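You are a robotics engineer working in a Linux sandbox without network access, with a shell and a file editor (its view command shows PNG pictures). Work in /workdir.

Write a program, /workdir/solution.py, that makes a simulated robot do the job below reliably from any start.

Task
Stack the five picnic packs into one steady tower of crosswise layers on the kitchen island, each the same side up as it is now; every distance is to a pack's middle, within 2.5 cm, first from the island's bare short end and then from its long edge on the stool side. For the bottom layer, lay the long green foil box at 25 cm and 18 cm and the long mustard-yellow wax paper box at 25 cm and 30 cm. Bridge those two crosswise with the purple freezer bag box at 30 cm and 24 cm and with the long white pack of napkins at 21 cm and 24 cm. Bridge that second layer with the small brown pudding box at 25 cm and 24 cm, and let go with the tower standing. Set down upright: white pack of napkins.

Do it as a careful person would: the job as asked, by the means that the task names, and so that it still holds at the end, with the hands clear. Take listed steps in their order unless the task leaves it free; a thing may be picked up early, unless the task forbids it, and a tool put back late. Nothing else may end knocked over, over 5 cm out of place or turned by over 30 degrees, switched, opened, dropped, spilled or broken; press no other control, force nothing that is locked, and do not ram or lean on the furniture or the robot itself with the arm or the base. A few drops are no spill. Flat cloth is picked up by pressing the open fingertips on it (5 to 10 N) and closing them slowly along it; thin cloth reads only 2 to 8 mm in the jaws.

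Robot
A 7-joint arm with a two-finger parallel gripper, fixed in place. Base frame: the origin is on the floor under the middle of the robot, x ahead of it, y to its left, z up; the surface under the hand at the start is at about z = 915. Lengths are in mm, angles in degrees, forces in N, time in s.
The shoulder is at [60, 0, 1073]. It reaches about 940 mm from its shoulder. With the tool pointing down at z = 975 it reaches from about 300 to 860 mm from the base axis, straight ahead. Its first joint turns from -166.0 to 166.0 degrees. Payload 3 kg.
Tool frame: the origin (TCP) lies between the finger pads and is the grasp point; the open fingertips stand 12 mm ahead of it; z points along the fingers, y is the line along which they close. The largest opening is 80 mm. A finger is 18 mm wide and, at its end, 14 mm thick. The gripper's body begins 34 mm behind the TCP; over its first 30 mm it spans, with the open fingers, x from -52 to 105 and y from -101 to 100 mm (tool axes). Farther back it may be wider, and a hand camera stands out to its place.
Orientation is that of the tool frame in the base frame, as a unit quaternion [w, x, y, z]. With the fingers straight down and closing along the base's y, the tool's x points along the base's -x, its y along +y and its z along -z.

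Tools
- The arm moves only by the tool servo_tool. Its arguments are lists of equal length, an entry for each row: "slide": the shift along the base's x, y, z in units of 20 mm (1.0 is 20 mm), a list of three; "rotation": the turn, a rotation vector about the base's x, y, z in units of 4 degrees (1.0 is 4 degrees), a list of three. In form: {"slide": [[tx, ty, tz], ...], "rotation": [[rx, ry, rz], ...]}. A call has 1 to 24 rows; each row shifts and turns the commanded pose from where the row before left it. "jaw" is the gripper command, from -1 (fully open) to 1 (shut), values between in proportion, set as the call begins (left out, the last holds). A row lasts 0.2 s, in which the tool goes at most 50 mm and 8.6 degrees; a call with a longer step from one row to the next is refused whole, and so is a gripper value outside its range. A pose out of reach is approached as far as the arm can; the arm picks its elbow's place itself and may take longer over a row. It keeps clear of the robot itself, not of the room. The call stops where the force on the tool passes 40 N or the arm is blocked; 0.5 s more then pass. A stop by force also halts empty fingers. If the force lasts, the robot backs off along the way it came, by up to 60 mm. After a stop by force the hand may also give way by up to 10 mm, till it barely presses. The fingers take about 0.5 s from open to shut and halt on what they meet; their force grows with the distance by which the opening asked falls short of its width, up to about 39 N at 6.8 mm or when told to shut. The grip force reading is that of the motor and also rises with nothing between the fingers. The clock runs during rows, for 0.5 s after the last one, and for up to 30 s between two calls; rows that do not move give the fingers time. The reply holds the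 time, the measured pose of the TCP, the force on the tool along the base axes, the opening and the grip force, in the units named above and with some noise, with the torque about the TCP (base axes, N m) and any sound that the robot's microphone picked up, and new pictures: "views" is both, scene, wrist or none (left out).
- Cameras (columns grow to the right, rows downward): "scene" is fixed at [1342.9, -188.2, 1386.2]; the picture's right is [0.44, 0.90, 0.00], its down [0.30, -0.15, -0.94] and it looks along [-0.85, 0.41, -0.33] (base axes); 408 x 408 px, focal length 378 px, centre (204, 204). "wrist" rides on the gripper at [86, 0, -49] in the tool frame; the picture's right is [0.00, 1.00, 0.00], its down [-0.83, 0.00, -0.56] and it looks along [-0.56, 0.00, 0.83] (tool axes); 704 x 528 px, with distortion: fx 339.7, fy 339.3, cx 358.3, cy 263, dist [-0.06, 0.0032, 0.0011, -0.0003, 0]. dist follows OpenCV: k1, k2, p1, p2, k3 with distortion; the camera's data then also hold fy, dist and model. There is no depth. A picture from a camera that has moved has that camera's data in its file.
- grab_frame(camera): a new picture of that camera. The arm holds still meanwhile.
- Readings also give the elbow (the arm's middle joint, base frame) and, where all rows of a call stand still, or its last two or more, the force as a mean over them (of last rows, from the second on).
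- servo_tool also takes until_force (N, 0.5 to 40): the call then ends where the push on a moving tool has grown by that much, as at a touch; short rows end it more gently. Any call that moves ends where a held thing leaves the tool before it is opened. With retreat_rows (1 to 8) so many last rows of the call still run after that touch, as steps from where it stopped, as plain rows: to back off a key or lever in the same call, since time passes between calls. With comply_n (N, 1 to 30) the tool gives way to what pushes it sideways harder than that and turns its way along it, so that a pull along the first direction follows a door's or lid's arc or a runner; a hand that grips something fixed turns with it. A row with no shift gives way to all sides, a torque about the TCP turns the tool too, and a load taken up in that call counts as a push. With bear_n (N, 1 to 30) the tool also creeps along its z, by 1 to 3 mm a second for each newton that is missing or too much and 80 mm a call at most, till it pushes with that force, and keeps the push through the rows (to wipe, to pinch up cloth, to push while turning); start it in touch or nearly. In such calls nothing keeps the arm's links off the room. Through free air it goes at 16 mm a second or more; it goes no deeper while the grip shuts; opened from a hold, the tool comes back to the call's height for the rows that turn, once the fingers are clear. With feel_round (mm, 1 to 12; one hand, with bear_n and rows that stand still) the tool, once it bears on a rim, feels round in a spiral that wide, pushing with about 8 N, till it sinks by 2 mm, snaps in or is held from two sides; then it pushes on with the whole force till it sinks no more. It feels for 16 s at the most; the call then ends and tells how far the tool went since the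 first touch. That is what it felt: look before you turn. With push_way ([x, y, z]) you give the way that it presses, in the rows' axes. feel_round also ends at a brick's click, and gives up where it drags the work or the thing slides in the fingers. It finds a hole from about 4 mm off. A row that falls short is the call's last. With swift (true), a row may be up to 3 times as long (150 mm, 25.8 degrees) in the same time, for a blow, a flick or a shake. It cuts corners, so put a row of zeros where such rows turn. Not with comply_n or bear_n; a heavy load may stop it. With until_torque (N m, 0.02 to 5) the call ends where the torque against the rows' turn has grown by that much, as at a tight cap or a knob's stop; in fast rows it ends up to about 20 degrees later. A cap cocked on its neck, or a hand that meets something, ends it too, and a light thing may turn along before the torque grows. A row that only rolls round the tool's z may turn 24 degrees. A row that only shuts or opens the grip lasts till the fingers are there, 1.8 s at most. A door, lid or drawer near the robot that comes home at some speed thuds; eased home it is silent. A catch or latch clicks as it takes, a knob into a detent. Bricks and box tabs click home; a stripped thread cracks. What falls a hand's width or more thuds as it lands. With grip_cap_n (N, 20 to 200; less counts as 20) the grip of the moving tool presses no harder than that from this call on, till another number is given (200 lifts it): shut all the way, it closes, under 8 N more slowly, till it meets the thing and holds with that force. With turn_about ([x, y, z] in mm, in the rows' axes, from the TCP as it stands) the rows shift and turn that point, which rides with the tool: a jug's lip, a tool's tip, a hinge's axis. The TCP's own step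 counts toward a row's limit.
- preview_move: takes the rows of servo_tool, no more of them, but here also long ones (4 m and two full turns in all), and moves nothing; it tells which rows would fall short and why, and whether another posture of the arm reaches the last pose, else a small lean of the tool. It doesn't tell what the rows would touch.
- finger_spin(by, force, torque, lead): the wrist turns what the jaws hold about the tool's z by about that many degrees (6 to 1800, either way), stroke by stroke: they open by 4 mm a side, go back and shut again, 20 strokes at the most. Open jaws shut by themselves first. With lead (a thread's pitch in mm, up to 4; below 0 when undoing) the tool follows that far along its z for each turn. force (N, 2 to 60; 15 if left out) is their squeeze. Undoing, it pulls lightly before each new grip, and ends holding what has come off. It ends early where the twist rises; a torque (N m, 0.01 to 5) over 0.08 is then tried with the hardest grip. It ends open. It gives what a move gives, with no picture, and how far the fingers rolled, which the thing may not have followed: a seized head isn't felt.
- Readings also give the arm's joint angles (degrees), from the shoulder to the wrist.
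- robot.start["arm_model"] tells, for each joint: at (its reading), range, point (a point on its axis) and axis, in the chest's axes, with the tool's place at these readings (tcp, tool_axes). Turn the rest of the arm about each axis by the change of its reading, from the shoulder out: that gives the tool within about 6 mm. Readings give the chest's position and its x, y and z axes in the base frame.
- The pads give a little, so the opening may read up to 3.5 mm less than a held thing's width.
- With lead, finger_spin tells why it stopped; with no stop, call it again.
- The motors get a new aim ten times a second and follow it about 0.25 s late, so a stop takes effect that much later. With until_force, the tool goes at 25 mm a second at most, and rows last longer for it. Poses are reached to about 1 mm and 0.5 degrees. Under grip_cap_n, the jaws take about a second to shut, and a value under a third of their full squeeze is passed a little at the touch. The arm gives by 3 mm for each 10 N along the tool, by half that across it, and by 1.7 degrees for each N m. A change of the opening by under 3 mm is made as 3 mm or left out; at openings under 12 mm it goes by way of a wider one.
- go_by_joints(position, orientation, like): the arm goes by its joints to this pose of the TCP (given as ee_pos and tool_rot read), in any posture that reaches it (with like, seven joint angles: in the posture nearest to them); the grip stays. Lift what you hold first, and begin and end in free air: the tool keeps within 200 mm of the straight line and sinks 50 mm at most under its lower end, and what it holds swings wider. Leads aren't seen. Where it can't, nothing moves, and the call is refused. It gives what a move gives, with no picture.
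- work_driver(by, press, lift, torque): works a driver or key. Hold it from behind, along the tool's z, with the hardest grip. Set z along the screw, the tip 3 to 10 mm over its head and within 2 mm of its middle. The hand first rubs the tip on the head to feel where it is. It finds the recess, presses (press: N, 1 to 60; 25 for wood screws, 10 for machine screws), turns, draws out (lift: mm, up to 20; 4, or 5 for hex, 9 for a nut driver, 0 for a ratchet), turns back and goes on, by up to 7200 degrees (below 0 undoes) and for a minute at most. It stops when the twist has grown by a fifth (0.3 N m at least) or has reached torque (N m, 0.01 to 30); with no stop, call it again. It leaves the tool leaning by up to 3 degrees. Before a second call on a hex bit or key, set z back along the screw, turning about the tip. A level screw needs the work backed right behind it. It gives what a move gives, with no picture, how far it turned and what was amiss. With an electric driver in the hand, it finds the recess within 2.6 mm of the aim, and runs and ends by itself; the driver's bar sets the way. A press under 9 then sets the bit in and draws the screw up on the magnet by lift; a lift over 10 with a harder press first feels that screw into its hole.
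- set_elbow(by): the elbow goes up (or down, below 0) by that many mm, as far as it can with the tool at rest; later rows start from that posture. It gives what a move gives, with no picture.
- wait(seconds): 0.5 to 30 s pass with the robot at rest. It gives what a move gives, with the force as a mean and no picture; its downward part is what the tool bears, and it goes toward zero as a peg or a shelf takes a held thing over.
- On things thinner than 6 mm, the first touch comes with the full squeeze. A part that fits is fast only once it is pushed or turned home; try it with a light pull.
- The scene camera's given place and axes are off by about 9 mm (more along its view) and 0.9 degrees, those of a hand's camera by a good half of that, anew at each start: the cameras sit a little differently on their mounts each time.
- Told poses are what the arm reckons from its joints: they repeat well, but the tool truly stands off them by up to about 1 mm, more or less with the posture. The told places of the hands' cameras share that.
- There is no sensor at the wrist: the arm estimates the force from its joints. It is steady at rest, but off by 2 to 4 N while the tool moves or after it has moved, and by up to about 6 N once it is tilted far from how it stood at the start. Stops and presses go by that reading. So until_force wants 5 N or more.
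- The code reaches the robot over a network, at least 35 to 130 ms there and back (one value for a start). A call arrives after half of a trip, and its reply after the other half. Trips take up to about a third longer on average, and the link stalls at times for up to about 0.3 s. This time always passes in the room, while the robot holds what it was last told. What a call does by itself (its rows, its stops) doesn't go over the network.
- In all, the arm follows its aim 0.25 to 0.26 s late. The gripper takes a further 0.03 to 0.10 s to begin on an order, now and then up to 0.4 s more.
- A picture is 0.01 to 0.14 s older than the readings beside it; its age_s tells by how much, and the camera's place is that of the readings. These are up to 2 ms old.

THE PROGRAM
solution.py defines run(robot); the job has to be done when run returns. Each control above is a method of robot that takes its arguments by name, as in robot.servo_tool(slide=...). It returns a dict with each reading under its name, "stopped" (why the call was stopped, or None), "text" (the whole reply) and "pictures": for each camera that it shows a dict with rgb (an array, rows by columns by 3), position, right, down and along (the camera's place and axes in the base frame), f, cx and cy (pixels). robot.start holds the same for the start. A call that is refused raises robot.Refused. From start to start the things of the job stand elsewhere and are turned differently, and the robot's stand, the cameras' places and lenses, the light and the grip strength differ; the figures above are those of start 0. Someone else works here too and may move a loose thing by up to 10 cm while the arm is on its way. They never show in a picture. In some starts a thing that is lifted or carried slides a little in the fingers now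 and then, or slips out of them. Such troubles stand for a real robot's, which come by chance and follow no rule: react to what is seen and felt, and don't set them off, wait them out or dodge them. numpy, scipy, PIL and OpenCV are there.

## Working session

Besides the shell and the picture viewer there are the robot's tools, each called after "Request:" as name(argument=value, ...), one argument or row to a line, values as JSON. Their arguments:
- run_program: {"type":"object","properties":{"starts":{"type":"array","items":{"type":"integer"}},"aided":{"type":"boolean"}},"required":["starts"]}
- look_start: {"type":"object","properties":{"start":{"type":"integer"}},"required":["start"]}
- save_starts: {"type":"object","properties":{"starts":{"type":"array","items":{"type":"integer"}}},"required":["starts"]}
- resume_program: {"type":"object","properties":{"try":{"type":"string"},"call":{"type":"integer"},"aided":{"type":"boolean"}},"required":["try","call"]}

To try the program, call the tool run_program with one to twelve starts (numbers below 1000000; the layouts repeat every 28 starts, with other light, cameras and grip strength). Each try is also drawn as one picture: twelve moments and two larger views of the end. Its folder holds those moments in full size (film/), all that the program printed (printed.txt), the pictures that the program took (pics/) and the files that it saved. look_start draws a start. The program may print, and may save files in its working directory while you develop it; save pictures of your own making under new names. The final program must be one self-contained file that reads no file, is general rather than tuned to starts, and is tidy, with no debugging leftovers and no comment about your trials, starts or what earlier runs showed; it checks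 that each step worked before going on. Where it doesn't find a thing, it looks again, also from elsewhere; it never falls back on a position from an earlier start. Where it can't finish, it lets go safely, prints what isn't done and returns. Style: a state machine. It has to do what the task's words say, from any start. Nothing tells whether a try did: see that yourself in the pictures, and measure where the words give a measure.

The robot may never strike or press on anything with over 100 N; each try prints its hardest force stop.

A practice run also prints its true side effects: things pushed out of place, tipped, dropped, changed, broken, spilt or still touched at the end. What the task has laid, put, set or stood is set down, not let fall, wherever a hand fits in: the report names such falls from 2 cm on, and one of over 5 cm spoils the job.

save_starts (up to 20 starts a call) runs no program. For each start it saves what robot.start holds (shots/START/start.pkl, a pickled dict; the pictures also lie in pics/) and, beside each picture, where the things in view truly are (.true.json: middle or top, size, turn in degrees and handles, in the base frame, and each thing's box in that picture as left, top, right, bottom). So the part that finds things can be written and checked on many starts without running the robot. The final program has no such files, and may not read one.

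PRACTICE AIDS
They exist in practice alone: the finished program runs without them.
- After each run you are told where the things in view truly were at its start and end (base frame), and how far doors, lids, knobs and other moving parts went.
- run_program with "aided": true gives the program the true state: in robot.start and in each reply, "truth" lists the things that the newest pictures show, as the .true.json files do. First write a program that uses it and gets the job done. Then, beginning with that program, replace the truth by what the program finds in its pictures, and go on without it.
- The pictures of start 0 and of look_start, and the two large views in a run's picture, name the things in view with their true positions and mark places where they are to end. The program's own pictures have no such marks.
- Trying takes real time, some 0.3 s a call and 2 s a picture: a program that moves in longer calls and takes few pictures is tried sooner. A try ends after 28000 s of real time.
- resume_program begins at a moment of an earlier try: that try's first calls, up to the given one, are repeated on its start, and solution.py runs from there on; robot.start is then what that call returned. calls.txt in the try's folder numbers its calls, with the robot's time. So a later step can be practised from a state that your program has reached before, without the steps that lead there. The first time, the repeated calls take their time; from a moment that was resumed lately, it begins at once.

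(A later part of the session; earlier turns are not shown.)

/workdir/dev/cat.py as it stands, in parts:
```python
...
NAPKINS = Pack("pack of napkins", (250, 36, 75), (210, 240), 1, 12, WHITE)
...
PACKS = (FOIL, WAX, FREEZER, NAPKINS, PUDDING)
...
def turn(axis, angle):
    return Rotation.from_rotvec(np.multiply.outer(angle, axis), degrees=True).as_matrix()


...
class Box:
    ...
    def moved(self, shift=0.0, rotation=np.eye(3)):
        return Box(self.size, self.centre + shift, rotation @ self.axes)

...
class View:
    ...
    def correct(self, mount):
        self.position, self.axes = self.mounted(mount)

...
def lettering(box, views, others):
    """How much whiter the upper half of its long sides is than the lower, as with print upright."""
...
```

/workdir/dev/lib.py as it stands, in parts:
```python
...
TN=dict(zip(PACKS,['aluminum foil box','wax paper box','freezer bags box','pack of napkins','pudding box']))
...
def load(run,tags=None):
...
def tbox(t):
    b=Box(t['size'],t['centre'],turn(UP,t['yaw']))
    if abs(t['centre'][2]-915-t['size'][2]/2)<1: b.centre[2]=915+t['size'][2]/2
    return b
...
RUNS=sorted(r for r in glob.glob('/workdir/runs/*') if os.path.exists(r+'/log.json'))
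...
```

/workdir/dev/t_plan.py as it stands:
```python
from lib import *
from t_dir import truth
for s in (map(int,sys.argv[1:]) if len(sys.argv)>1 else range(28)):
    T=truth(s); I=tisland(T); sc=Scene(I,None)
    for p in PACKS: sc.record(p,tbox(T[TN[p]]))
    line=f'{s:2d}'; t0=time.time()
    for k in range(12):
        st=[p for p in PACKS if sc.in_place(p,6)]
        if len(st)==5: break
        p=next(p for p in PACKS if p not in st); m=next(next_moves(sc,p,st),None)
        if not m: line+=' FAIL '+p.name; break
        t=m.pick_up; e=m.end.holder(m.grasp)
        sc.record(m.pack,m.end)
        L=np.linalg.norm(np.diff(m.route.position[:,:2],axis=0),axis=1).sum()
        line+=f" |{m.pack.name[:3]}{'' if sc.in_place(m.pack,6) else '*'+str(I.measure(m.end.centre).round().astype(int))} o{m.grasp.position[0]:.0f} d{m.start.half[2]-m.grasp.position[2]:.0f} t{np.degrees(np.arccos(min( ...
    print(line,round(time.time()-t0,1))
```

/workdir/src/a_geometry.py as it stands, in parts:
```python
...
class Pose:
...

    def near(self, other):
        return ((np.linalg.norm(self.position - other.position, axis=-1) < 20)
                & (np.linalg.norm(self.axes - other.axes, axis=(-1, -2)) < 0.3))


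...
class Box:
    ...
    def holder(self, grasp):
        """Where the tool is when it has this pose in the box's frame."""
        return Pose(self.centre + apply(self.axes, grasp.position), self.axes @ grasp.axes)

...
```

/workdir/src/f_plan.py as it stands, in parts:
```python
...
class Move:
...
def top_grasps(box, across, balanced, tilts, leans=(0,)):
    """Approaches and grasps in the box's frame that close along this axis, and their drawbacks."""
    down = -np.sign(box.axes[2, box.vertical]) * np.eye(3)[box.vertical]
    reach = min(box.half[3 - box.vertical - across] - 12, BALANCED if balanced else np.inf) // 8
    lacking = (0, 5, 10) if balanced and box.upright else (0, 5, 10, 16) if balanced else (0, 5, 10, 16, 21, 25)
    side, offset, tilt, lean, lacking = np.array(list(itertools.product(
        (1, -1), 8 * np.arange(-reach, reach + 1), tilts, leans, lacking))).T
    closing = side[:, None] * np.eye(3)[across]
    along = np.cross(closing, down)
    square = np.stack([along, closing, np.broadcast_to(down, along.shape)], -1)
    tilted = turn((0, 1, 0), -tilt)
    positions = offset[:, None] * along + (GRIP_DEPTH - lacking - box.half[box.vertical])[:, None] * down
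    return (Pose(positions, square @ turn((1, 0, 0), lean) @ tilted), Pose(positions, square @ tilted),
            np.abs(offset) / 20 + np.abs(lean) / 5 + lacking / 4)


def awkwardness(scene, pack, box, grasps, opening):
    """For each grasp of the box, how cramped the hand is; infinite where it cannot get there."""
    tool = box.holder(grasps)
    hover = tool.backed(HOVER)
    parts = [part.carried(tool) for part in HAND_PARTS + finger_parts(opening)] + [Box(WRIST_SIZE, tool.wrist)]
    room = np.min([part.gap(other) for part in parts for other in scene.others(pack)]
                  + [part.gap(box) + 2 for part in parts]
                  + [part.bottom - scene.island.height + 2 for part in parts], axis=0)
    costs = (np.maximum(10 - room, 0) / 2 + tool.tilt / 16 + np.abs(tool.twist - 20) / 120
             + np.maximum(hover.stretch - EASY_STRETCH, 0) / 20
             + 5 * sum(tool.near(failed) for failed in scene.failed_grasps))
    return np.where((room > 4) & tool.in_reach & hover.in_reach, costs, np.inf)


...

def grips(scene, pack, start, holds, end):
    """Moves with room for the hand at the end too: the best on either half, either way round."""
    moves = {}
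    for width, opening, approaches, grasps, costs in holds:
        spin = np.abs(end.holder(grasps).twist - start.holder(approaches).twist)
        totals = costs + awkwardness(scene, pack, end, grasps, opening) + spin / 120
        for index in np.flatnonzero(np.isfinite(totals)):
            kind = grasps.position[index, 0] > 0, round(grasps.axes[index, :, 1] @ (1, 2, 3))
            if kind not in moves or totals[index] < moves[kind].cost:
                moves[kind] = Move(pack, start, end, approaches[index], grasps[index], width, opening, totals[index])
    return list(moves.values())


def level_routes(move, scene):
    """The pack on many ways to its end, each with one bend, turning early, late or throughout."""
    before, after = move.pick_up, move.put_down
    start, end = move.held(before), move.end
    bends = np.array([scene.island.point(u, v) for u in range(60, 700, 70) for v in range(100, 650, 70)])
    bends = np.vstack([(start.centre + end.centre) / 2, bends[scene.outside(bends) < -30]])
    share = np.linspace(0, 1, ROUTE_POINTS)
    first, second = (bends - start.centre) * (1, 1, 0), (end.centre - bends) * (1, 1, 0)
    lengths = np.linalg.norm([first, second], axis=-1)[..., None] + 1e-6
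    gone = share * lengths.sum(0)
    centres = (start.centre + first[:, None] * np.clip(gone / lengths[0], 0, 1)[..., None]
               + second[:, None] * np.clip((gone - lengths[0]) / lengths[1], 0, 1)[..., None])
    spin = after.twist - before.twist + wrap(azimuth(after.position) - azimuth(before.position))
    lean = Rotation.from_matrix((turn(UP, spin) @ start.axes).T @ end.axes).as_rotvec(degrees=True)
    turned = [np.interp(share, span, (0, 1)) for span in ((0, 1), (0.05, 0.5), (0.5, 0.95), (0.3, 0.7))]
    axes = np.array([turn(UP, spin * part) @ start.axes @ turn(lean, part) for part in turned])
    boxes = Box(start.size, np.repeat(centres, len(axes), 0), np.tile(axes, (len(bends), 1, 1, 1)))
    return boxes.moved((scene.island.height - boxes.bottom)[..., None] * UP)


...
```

```bash
cd /workdir && python - <<'E'
p='src/f_plan.py'; s=open(p).read()
old=s[s.index('def grips('):s.index('def level_routes')]
new='''def grips(scene, pack, start, holds, end):
    """Moves with room for the hand at the end too: the best for each place, way round and lean."""
    moves = {}
    for width, opening, approaches, grasps, costs in holds:
        spin = np.abs(end.holder(grasps).twist - start.holder(approaches).twist)
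        totals = costs + awkwardness(scene, pack, end, grasps, opening) + spin / 120
        kinds = np.column_stack([np.round(grasps.position / 120), np.round(grasps.axes[..., 1]),
                                 ~approaches.near(grasps, 1)])
        for index in np.flatnonzero(np.isfinite(totals)):
            kind = tuple(kinds[index])
            if kind not in moves or totals[index] < moves[kind].cost:
                moves[kind] = Move(pack, start, end, approaches[index], grasps[index], width, opening, totals[index])
    return list(moves.values())


'''
s=s.replace(old,new).replace('np.abs(lean) / 5','np.abs(lean) / 3').replace('tool.near(failed)','tool.near(failed, 12)')
open(p,'w').write(s)
p='src/a_geometry.py'; s=open(p).read()
s=s.replace('''    def near(self, other):
        return ((np.linalg.norm(self.position - other.position, axis=-1) < 20)
                & (np.linalg.norm(self.axes - other.axes, axis=(-1, -2)) < 0.3))''','''    def near(self, other, angle):
        return ((np.linalg.norm(self.position - other.position, axis=-1) < 20)
                & (np.linalg.norm(self.axes - other.axes, axis=(-1, -2)) < np.sqrt(2) * np.radians(angle)))''')
open(p,'w').write(s)
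E
cd dev && (python t_plan.py $(seq 0 13) > /tmp/p1.txt & python t_plan.py $(seq 14 27) > /tmp/p2.txt; wait; cat /tmp/p1.txt /tmp/p2.txt | cut -c1-330)
```

```text
 0 |foi o0 d24 t0 s24 w1>8 h10 |wax o0 d19 t0 s24 w12>24 h22 |fre o0 d24 t5 s24 w122>105 h90 |pac o0 d24 t0 s16 w52>108 h91 |pud o0 d24 t0 s24 w-60>17 h165 3.4
 1 |foi o0 d24 t0 s24 w-3>1 h10 |wax o8 d24 t0 s24 w7>16 h30 |fre o0 d24 t0 s24 w114>98 h90 |pac o0 d24 t0 s16 w51>100 h110 |pud o0 d24 t0 s24 w121>9 h165 4.0
 2 |foi o0 d24 t0 s24 w-2>9 h10 |wax o0 d19 t0 s24 w12>27 h25 |fre o0 d24 t0 s24 w-59>-73 h90 |pac o0 d24 t0 s16 w66>111 h91 |pud o0 d24 t0 s24 w126>19 h165 2.4
 3 |foi o0 d24 t0 s24 w-5>7 h10 |wax o8 d19 t0 s24 w10>22 h10 |fre o0 d24 t5 s24 w120>103 h90 |pac o0 d24 t0 s16 w50>106 h91 |pud o0 d24 t0 s24 w-59>15 h165 5.2
 4 |foi o0 d24 t0 s24 w1>8 h10 |wax o-8 d19 t0 s24 w14>24 h10 |fre o0 d24 t0 s24 w-59>-75 h90 |pac o0 d24 t0 s16 w45>108 h108 |pud o0 d24 t0 s24 w-54>17 h165 2.4
 5 |foi o0 d24 t0 s24 w1>8 h10 |wax o-8 d19 t0 s24 w16>24 h25 |fre o0 d24 t5 s24 w121>105 h90 |pac o0 d24 t0 s16 w56>108 h91 |pud o0 d24 t0 s24 w-58>17 h165 3.5
 6 |foi o0 d24 t0 s24 w-4>5 h10 |wax o8 d19 t0 s24 w10>20 h25 |fre o0 d24 t0 s24 w118>102 h90 |pac o0 d24 t0 s16 w49>104 h91 |pud o0 d24 t0 s24 w118>13 h165 4.0
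 7 |foi o0 d24 t0 s24 w-0>8 h10 |wax o16 d19 t0 s24 w14>25 h46 |fre o0 d24 t0 s24 w-61>-75 h90 |pac o0 d24 t0 s16 w45>108 h91 |pud o0 d24 t0 s24 w124>17 h165 2.3
 8 |foi o0 d24 t0 s24 w5>9 h10 |wax o0 d19 t0 s24 w13>27 h25 |fre o16 d24 t0 s24 w-59>-71 h90 |pac o0 d24 t0 s16 w60>111 h91 |pud o0 d24 t0 s24 w-61>19 h165 2.2
 9 |foi o0 d24 t0 s24 w1>1 h10 |wax o8 d19 t0 s24 w9>16 h25 |fre o0 d24 t0 s24 w114>98 h90 |pac o0 d24 t0 s16 w45>100 h91 |pud o0 d24 t0 s24 w-64>9 h165 3.9
10 |foi o0 d24 t0 s24 w5>6 h10 |wax o0 d19 t0 s24 w17>22 h25 |fre o0 d24 t0 s24 w-59>-77 h90 |pac o0 d24 t0 s16 w45>106 h109 |pud o0 d24 t0 s24 w-55>14 h165 2.2
11 |foi o0 d14 t0 s24 w5>8 h10 |wax o0 d19 t0 s24 w11>24 h25 |fre o0 d24 t0 s24 w-59>-75 h90 |pac o0 d24 t0 s16 w57>108 h91 |pud o0 d24 t0 s24 w-56>17 h165 2.3
12 |foi o0 d24 t0 s24 w-1>5 h10 |wax o0 d19 t0 s24 w9>20 h22 |fre*[480 450] o-48 d24 t0 s24 w-63>-69 h10 |fre o0 d24 t0 s24 w115>102 h90 |pac o0 d24 t0 s16 w38>104 h91 |pud o0 d24 t0 s24 w-64>13 h165 7.2
13 |foi o0 d24 t0 s24 w5>6 h10 |wax o0 d19 t0 s24 w13>22 h46 |fre o0 d24 t0 s24 w-61>-77 h112 |pac o0 d24 t0 s16 w43>106 h91 |pud o0 d24 t0 s24 w-64>14 h165 2.2
14 |foi o0 d24 t0 s24 w2>9 h10 |wax o0 d19 t0 s24 w18>27 h46 |fre o0 d24 t0 s24 w-56>-73 h90 |pac o0 d24 t0 s16 w63>111 h91 |pud o0 d24 t0 s24 w-59>19 h165 2.3
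15 |foi o0 d24 t0 s24 w4>15 h10 |wax o0 d19 t0 s24 w15>30 h10 |fre o0 d24 t0 s24 w-55>-70 h90 |pac o0 d24 t0 s16 w51>115 h91 |pud o0 d24 t0 s24 w-52>23 h165 2.3
16 |foi o0 d24 t0 s24 w-2>7 h10 |wax o24 d19 t0 s24 w14>23 h25 |fre o0 d14 t0 s10 w-60>-77 h90 |pac o0 d24 t0 s16 w48>106 h91 |pud o0 d24 t0 s24 w-59>15 h165 3.9
17 |foi o0 d24 t0 s24 w1>9 h10 |wax o-24 d19 t0 s24 w15>26 h25 |fre o0 d24 t0 s24 w-59>-73 h90 |pac o0 d24 t0 s16 w46>111 h91 |pud o0 d24 t0 s24 w-56>19 h165 2.3
18 |foi o0 d24 t0 s24 w4>14 h10 |wax o128 d-1 t0 s24 w21>35 h10 |fre*[480 270] o-88 d24 t10 s24 w113>99 h10 |fre o0 d24 t0 s24 w106>109 h90 |pac o0 d24 t0 s16 w43>112 h91 |pud o0 d24 t0 s24 w-60>21 h165 9.0
19 |foi o0 d14 t0 s16 w7>8 h10 |wax o0 d19 t0 s24 w13>24 h71 |fre o0 d24 t0 s24 w-64>-75 h90 |pac o0 d24 t0 s16 w50>108 h91 |pud o0 d24 t0 s24 w-61>17 h165 2.0
20 |foi o0 d24 t0 s24 w10>15 h10 |wax o0 d19 t0 s24 w17>30 h25 |fre*[540 360] o-88 d24 t0 s24 w-64>-74 h10 |fre o0 d24 t0 s24 w-67>-70 h90 |pac o0 d24 t0 s16 w53>115 h91 |pud o0 d24 t0 s24 w-57>23 h165 2.8
21 |foi o0 d24 t0 s24 w2>7 h10 |wax o16 d19 t0 s24 w12>22 h22 |fre o0 d19 t10 s24 w120>103 h90 |pac o0 d24 t0 s16 w41>106 h91 |pud o0 d24 t0 s24 w-63>15 h165 4.9
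22 |foi o0 d24 t0 s24 w6>15 h10 |wax o0 d19 t0 s24 w15>30 h22 |fre o0 d24 t0 s24 w-55>-69 h90 |pac o0 d24 t0 s16 w47>115 h91 |pud o0 d24 t0 s24 w-55>23 h165 2.2
23 |foi o0 d24 t0 s24 w1>8 h10 |wax o0 d19 t0 s24 w12>24 h10 |fre o-8 d24 t5 s24 w119>104 h91 |pac o0 d24 t0 s16 w53>108 h91 |pud o0 d24 t0 s24 w-54>17 h165 3.3
24 |foi o0 d24 t0 s24 w-1>8 h10 |wax o24 d19 t5 s24 w11>25 h27 |fre o0 d24 t0 s24 w-60>-75 h90 |pac o0 d24 t0 s16 w54>108 h110 |pud o0 d24 t0 s24 w125>17 h165 2.5
25 |foi o0 d24 t0 s24 w1>7 h10 |wax o8 d19 t5 s24 w11>22 h47 |fre o0 d24 t5 s24 w115>103 h90 |pac o0 d24 t0 s16 w37>106 h91 |pud o0 d24 t0 s24 w-65>15 h165 4.7
26 |foi o0 d24 t0 s24 w4>7 h10 |wax o8 d19 t5 s24 w16>22 h27 |fre o-8 d24 t5 s24 w121>102 h91 |pac o0 d24 t0 s16 w48>106 h91 |pud o0 d24 t0 s24 w121>15 h165 4.8
27 |foi o0 d24 t0 s24 w1>7 h10 |wax o64 d19 t0 s24 w13>25 h10 |fre o-24 d19 t15 s24 w117>101 h91 |pac o0 d24 t0 s16 w48>106 h108 |pud o0 d24 t0 s24 w-56>15 h165 4.9
```

```bash
cd /workdir && grep -h PREVIEW runs/*/trace.txt | head -3 | cut -c1-1500; ls runs | tail -15; cat src/b_camera.py | sed -n 1,75p
```

```text
PREVIEW {'stopped': None, 'text': 'would fall short: row 2, 3, 4 (row 2: the arm is stretched; short by 122.0 mm and 0.0 degrees; another posture of the arm reaches the last pose)', 'would fall short': 'row 2, 3, 4 (row 2: the arm is stretched; short by 122.0 mm and 0.0 degrees; another posture of the arm reaches the last pose)', 'truth': [{'name': 'aluminum foil box', 'centre': [533.0, 530.0, 940.0], 'size': [310.0, 50.0, 50.0], 'yaw': -135.0, 'tilt': 0, 'foot_top_z': [915.0, 965.0]}, {'name': 'island end', 'top': [573.0, 290.0, 915.0], 'size': [640.0, 540.0], 'yaw': -135.0}, {'name': 'wax paper box', 'centre': [678.0, 479.0, 937.0], 'size': [310.0, 45.0, 45.0], 'yaw':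 -135.0, 'tilt': 0, 'foot_top_z': [915.0, 960.0]}, {'name': 'freezer bags box', 'centre': [753.0, 262.0, 952.0], 'size': [210.0, 55.0, 75.0], 'yaw': -45.0, 'tilt': 0, 'foot_top_z': [915.0, 990.0]}, {'name': 'pack of napkins', 'centre': [578.0, -57.0, 952.0], 'size': [250.0, 36.0, 75.0], 'yaw': -135.0, 'tilt': 0, 'foot_top_z': [915.0, 990.0]}, {'name': 'pudding box', 'centre': [582.0, 129.0, 951.0], 'size': [85.0, 30.0, 72.0], 'yaw': -45.0, 'tilt': 0, 'foot_top_z': [915.0, 987.0]}, {'name': 'bread roll', 'centre': [758.0, -164.0, 962.0], 'corners': [[778.0, -231.0, 957.0], [763.0, -99.0, 956.0], [742.0, -98.0, 961.0], [760.0, -236.0, 955.0]], 'top_z': 981.0}, {'name': 'coupon book', 'centre': [728.0, -184.0, 937.0], 'size': [170.0, 110.0, 18.0], 'yaw': -151.0, 'tilt': 0, 'foot_top_z': [928.0, 946.0]}], 'pictures
PREVIEW {'stopped': None, 'text': 'would fall short: row 2, 3, 4 (row 2: the arm is stretched; short by 112.0 mm and 0.0 degrees; another posture of the arm reaches the last pose)', 'would fall short': 'row 2, 3, 4 (row 2: the arm is stretched; short by 112.0 mm and 0.0 degrees; another posture of the arm reaches the last pose)', 'truth': [{'name': 'aluminum foil box', 'centre': [114.0, 645.0, 940.0], 'size': [310.0, 50.0, 50.0], 'yaw': -90.0, 'tilt': 0, 'foot_top_z': [915.0, 965.0]}, {'name': 'island end', 'top': [250.0, 510.0, 915.0], 'size': [640.0, 540.0], 'yaw': -90.0}, {'name': 'wax paper box', 'centre': [278.0, 732.0, 937.0], 'size': [310.0, 45.0, 45.0], 'yaw': -90.0, 'tilt': 0, 'foot_top_z': [915.0, 960.0]}, {'name': 'freezer bags box', 'centre': [430.0, 620.0, 952.0], 'size': [210.0, 55.0, 75.0], 'yaw': 0.0, 'tilt': 0, 'foot_top_z': [915.0, 990.0]}, {'name': 'pack of napkins', 'centre': [508.0, 444.0, 952.0], 'size': [250.0, 36.0, 75.0], 'yaw': -90.0, 'tilt':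 0, 'foot_top_z': [915.0, 990.0]}, {'name': 'pudding box', 'centre': [413.0, 507.0, 951.0], 'size': [85.0, 30.0, 72.0], 'yaw': 0.0, 'tilt': 0, 'foot_top_z': [915.0, 987.0]}, {'name': 'bread roll', 'centre': [702.0, 320.0, 962.0], 'corners': [[764.0, 286.0, 957.0], [659.0, 370.0, 956.0], [644.0, 356.0, 961.0], [754.0, 270.0, 955.0]], 'top_z': 981.0}, {'name': 'coupon book', 'centre': [695.0, 285.0, 937.0], 'size': [170.0, 110.0, 18.0], 'yaw': -106.0, 'tilt': 0, 'foot_top_z': [928.0, 946.0]}], 'pictures': {}}
PREVIEW {'stopped': None, 'text': 'would fall short: row 2, 3, 4 (row 2: the arm is stretched; short by 118.0 mm and 0.0 degrees; another posture of the arm reaches the last pose)', 'would fall short': 'row 2, 3, 4 (row 2: the arm is stretched; short by 118.0 mm and 0.0 degrees; another posture of the arm reaches the last pose)', 'truth': [{'name': 'aluminum foil box', 'centre': [559.0, 426.0, 940.0], 'size': [310.0, 50.0, 50.0], 'yaw': -135.0, 'tilt': 0, 'foot_top_z': [915.0, 965.0]}, {'name': 'island end', 'top': [573.0, 219.0, 915.0], 'size': [640.0, 540.0], 'yaw': -135.0}, {'name': 'wax paper box', 'centre': [665.0, 410.0, 937.0], 'size': [310.0, 45.0, 45.0], 'yaw': -135.0, 'tilt': 0, 'foot_top_z': [915.0, 960.0]}, {'name': 'freezer bags box', 'centre': [748.0, 173.0, 952.0], 'size': [210.0, 55.0, 75.0], 'yaw': -45.0, 'tilt': 0, 'foot_top_z': [915.0, 990.0]}, {'name': 'pack of napkins', 'centre': [540.0, -106.0, 952.0], 'size': [250.0, 36.0, 75.0], 'yaw': -135.0, 'tilt': 0, 'foot_top_z': [915.0, 990.0]}, {'name': 'pudding box', 'centre': [669.0, 123.0, 951.0], 'size': [85.0, 30.0, 72.0], 'yaw': -45.0, 'tilt': 0, 'foot_top_z': [915.0, 987.0]}], 'pictures': {}}
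011_start63
011_start67
011_start70
012_start1
012_start10
012_start11
012_start13
012_start2
012_start3
012_start4
012_start5
012_start6
012_start7
012_start8
012_start9

# ---------------------------------------------------------------- pictures

class View:
    """A picture with the place of its camera; mount corrects the place that is told."""

    def __init__(self, picture):
        self.rgb = np.asarray(picture["rgb"])
        self.told_position = np.array(picture["position"], float)
        told = np.column_stack([picture["right"], picture["down"], picture["along"]])
        self.told_axes = Rotation.from_matrix(told).as_matrix()
        self.focal = np.array([picture["f"], picture.get("fy", picture["f"])])
        self.middle = np.array([picture["cx"], picture["cy"]])
        self.distortion = np.array(picture.get("dist", np.zeros(5)), float)
        self.clear = np.ones(self.rgb.shape[:2], np.float32)
        self.position, self.axes = self.told_position, self.told_axes
        self.evidence = {}

    def mounted(self, mount):
        return (self.told_position + self.told_axes @ mount[3:6],
                self.told_axes @ turn(mount[:3], 1.0))

    def correct(self, mount):
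        self.position, self.axes = self.mounted(mount)

    def project(self, points):
        """Pixels of points; those behind the camera or far to its side fall off the picture."""
        local = (points - self.position) @ self.axes
        depth = np.maximum(local[..., 2], 1e-3)
        x, y = local[..., 0] / depth, local[..., 1] / depth
        shrink = np.minimum(1.0, 2.2 / np.maximum(np.hypot(x, y), 1e-9))
        x, y = x * shrink, y * shrink
        k1, k2, p1, p2, k3 = self.distortion
        r2 = x * x + y * y
        radial = 1 + r2 * (k1 + r2 * (k2 + r2 * k3))
        bent = np.stack([x * radial + 2 * p1 * x * y + p2 * (r2 + 2 * x * x),
                         y * radial + 2 * p2 * x * y + p1 * (r2 + 2 * y * y)], -1)
        return bent * self.focal + self.middle

    def sees(self, points, boxes=()):
        """Whether points lie in the picture, behind neither the fingers nor one of the boxes."""
        seen = sample(self.clear, self.project(points)) > 0.99
        for box in boxes:
            seen &= ~box.grown(2).hides(self.position, points)
        return seen

    def outline(self, box):
        return cv2.convexHull(np.round(self.project(box.corners)).astype(np.int32))

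    def blank_fingers(self, tool, opening):
        for part in finger_parts(opening):
            cv2.fillConvexPoly(self.clear, self.outline(part.grown(4).carried(tool)), 0)
        self.clear[-18:] = 0
        self.clear[:3] = self.clear[:, :3] = self.clear[:, -3:] = 0


def sample(image, pixels):
    """Values of an image at pixels (an array of any shape, then column and row)."""
    flat = np.asarray(pixels, np.float32).reshape(-1, 2)
    rows = np.resize(flat, (len(flat) // 1024 + 1, 1024, 2))
    values = cv2.remap(image, rows, None, cv2.INTER_LINEAR, borderMode=cv2.BORDER_CONSTANT)
    values = values.reshape(-1, *image.shape[2:])[:len(flat)]
    return values.reshape(*np.shape(pixels)[:-1], *image.shape[2:])


def level_grid(centre, reach, step):
    """A square of level points round centre; columns run along x, rows along y."""
    ticks = np.arange(-reach, reach + step / 2, step)
    x, y = np.meshgrid(ticks, ticks)
    return np.stack([x, y, np.zeros_like(x)], -1) + centre


def blur(image, sigma):
    return cv2.GaussianBlur(image, (0, 0), sigma)
```

```bash
cd /workdir/dev && cat t_faces.py t_tumble.py; timeout 500 python t_faces.py 2>&1 | tail -30
```

```text
from lib import *
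best={}
for run in [r for r in RUNS if '011_' in r or '012_' in r]:
    for v in load(run):
        if not v.e['boxes']: continue
        v.correct(np.array(v.e['mount']))
        for p in PACKS:
            t=v.e['truth'].get(TN[p])
            if not t or t['tilt']>2 or v.e['tag'] not in('search','review','inspect','check'): continue
            b=tbox(t); oth=[tbox(v.e['truth'][TN[q]]) for q in PACKS if q is not p and TN[q] in v.e['truth']]
            for ax,sg in ((1,1),(1,-1),(0,1),(0,-1)):
                n=b.axes[:,ax]*sg; c=b.centre+n*b.half[ax]; d=v.position-c; q=(d@n)/np.linalg.norm(d)**2
                o=1-ax; xs=np.arange(-b.half[o],b.half[o],0.5); zs=np.arange(b.half[2],-b.half[2],-0.5)
                if q<=best.get((p,ax,sg),(0,))[0]: continue
                right=np.cross(UP,n); G=c+xs[None,:,None]*right+zs[:,None,None]*UP
                if v.sees(G[::8,::8],oth).mean()<0.97: continue
                best[p,ax,sg]=(q,sample(v.rgb,v.project(G))[:,:,::-1])
im=np.full((5*165,1600,3),90,np.uint8)
for i,p in enumerate(PACKS):
    x=5
    for k in ((1,1),(1,-1),(0,1),(0,-1)):
        if (p,*k) in best:
            f=best[(p,*k)][1]; im[i*165:i*165+f.shape[0],x:x+f.shape[1]]=f; x+=f.shape[1]+15
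        else: x+=60
cv2.imwrite('m.png',im)
from lib import *
def cases(keys):
    for run in RUNS:
        if not any(k in run for k in keys): continue
        V=load(run); c,h=json.load(open(run+'/island.json')); I=Island(np.array(c),h)
        for v in V: v.correct(np.array(V[-1].e['mount']))
        pal=Palette(stone_tint(V[:6],I)); prev=None
        for i,v in enumerate(V):
            if v.e['tag']=='search' and V[i-1].e['tag']!='search' and i+2<len(V):
                T=V[i+2].e['truth']; uns=[p for p in PACKS if v.e['boxes'][p.name][2]]
                if len(uns)!=1: continue
                p=uns[0]; key=(p,tuple(T[TN[p]]['centre']))
                if key==prev: continue
                prev=key
                sc=Scene(I,pal)
                for q in PACKS: sc.record(q,Box(q.size,v.e['boxes'][q.name][0],np.array(v.e['boxes'][q.name][1])))
                sc.unsure.add(p)
                yield os.path.basename(run),i,sc,p,V[i:i+3],T[TN[p]]
if __name__=='__main__':
  ims=[]
  for name,i,sc,p,views,t in cases(sys.argv[1:]):
    t0=time.time(); sc.refresh(views); sc.find(p,views,True); b=sc.boxes[p]
    s=sc.fit(p,b,views)
    tilt=np.degrees(np.arccos(np.clip(b.axes[2,2],-1,1)))
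    print(name,i,p.name[:7],'true tilt',t['tilt'],'| found' if p not in sc.unsure else '| MISSED',round(tilt,1),'err',((b.centre-t['centre'])@b.axes).round(1),'yaw',round(wrap(bearing(b.axes[:,0])-t['yaw'],180),1),'score',s.sides and round(s.sides,2),s.ends and round(s.ends,2),'cpu',round(time.time()-t0,1),flush=True)
    if t['tilt']>3 or tilt>3: ims.append(draw(views[1],[b],text=f'{name} {i}'))
  if ims: sheet(ims[:12],3,0.7)
```

```bash
cd /workdir/dev && cat > t_let.py <<'E'
from lib import *
res={p:[] for p in PACKS}
for run in [r for r in RUNS if '011_' in r or '012_' in r]:
    V=load(run)
    for v in V: v.correct(np.array(V[-1].e['mount']))
    groups=[V[:6]]+[V[i:i+3] for i,v in enumerate(V) if v.e['tag']=='search' and V[i-1].e['tag']!='search']
    for G in groups:
        T=G[-1].e['truth']
        for p in PACKS:
            t=T.get(TN[p])
            if not t or t['tilt']>2 or p is NAPKINS: continue
            b=tbox(t); oth=[tbox(T[TN[q]]) for q in PACKS if q is not p and TN[q] in T]
            step=90 if p.size[1]==p.size[2] else 180
            sc=[float(np.cos(np.radians(a))+12*lettering(b.moved(0,turn(b.axes[:,0],a)),G,oth)) for a in range(0,360,step)]
            res[p].append((sc[0]-max(sc[1:]),os.path.basename(run),len(G),np.round(sc,1).tolist()))
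for p in PACKS:
    r=sorted(res[p]); print(p.name,len(r),[ (round(a,1),b,c,d) for a,b,c,d in r[:4]], r and round(np.median([x[0] for x in r]),1))
E
python t_let.py
```

```text
foil box 69 [(0.6, '012_start9', 3, [1.0, 0.4, -1.0, -0.6]), (0.8, '011_start48', 3, [1.0, 0.2, -1.0, -0.1]), (0.9, '011_start12', 3, [1.0, 0.1, -1.0, -0.0]), (0.9, '011_start18', 6, [1.0, 0.1, -1.0, -0.1])] 5.2
wax paper box 69 [(-1.0, '012_start13', 3, [1.0, 0.0, -1.2, 2.0]), (-0.9, '012_start13', 3, [1.0, 0.0, -1.0, 1.9]), (0.3, '012_start1', 3, [1.0, 0.0, -1.0, 0.7]), (0.4, '011_start12', 3, [1.0, 0.6, -1.5, -0.3])] 4.1
freezer bag box 68 [(2.0, '011_start43', 3, [1.0, -1.0]), (2.0, '011_start59', 3, [1.0, -1.0]), (2.0, '012_start1', 3, [1.0, -1.0]), (2.0, '012_start10', 3, [1.0, -1.0])] 12.8
pack of napkins 0 [] []
pudding box 67 [(2.0, '011_start59', 3, [1.0, -1.0]), (2.0, '012_start10', 3, [1.0, -1.0]), (2.0, '012_start13', 3, [1.0, -1.0]), (2.0, '012_start2', 3, [1.0, -1.0])] 26.7
```

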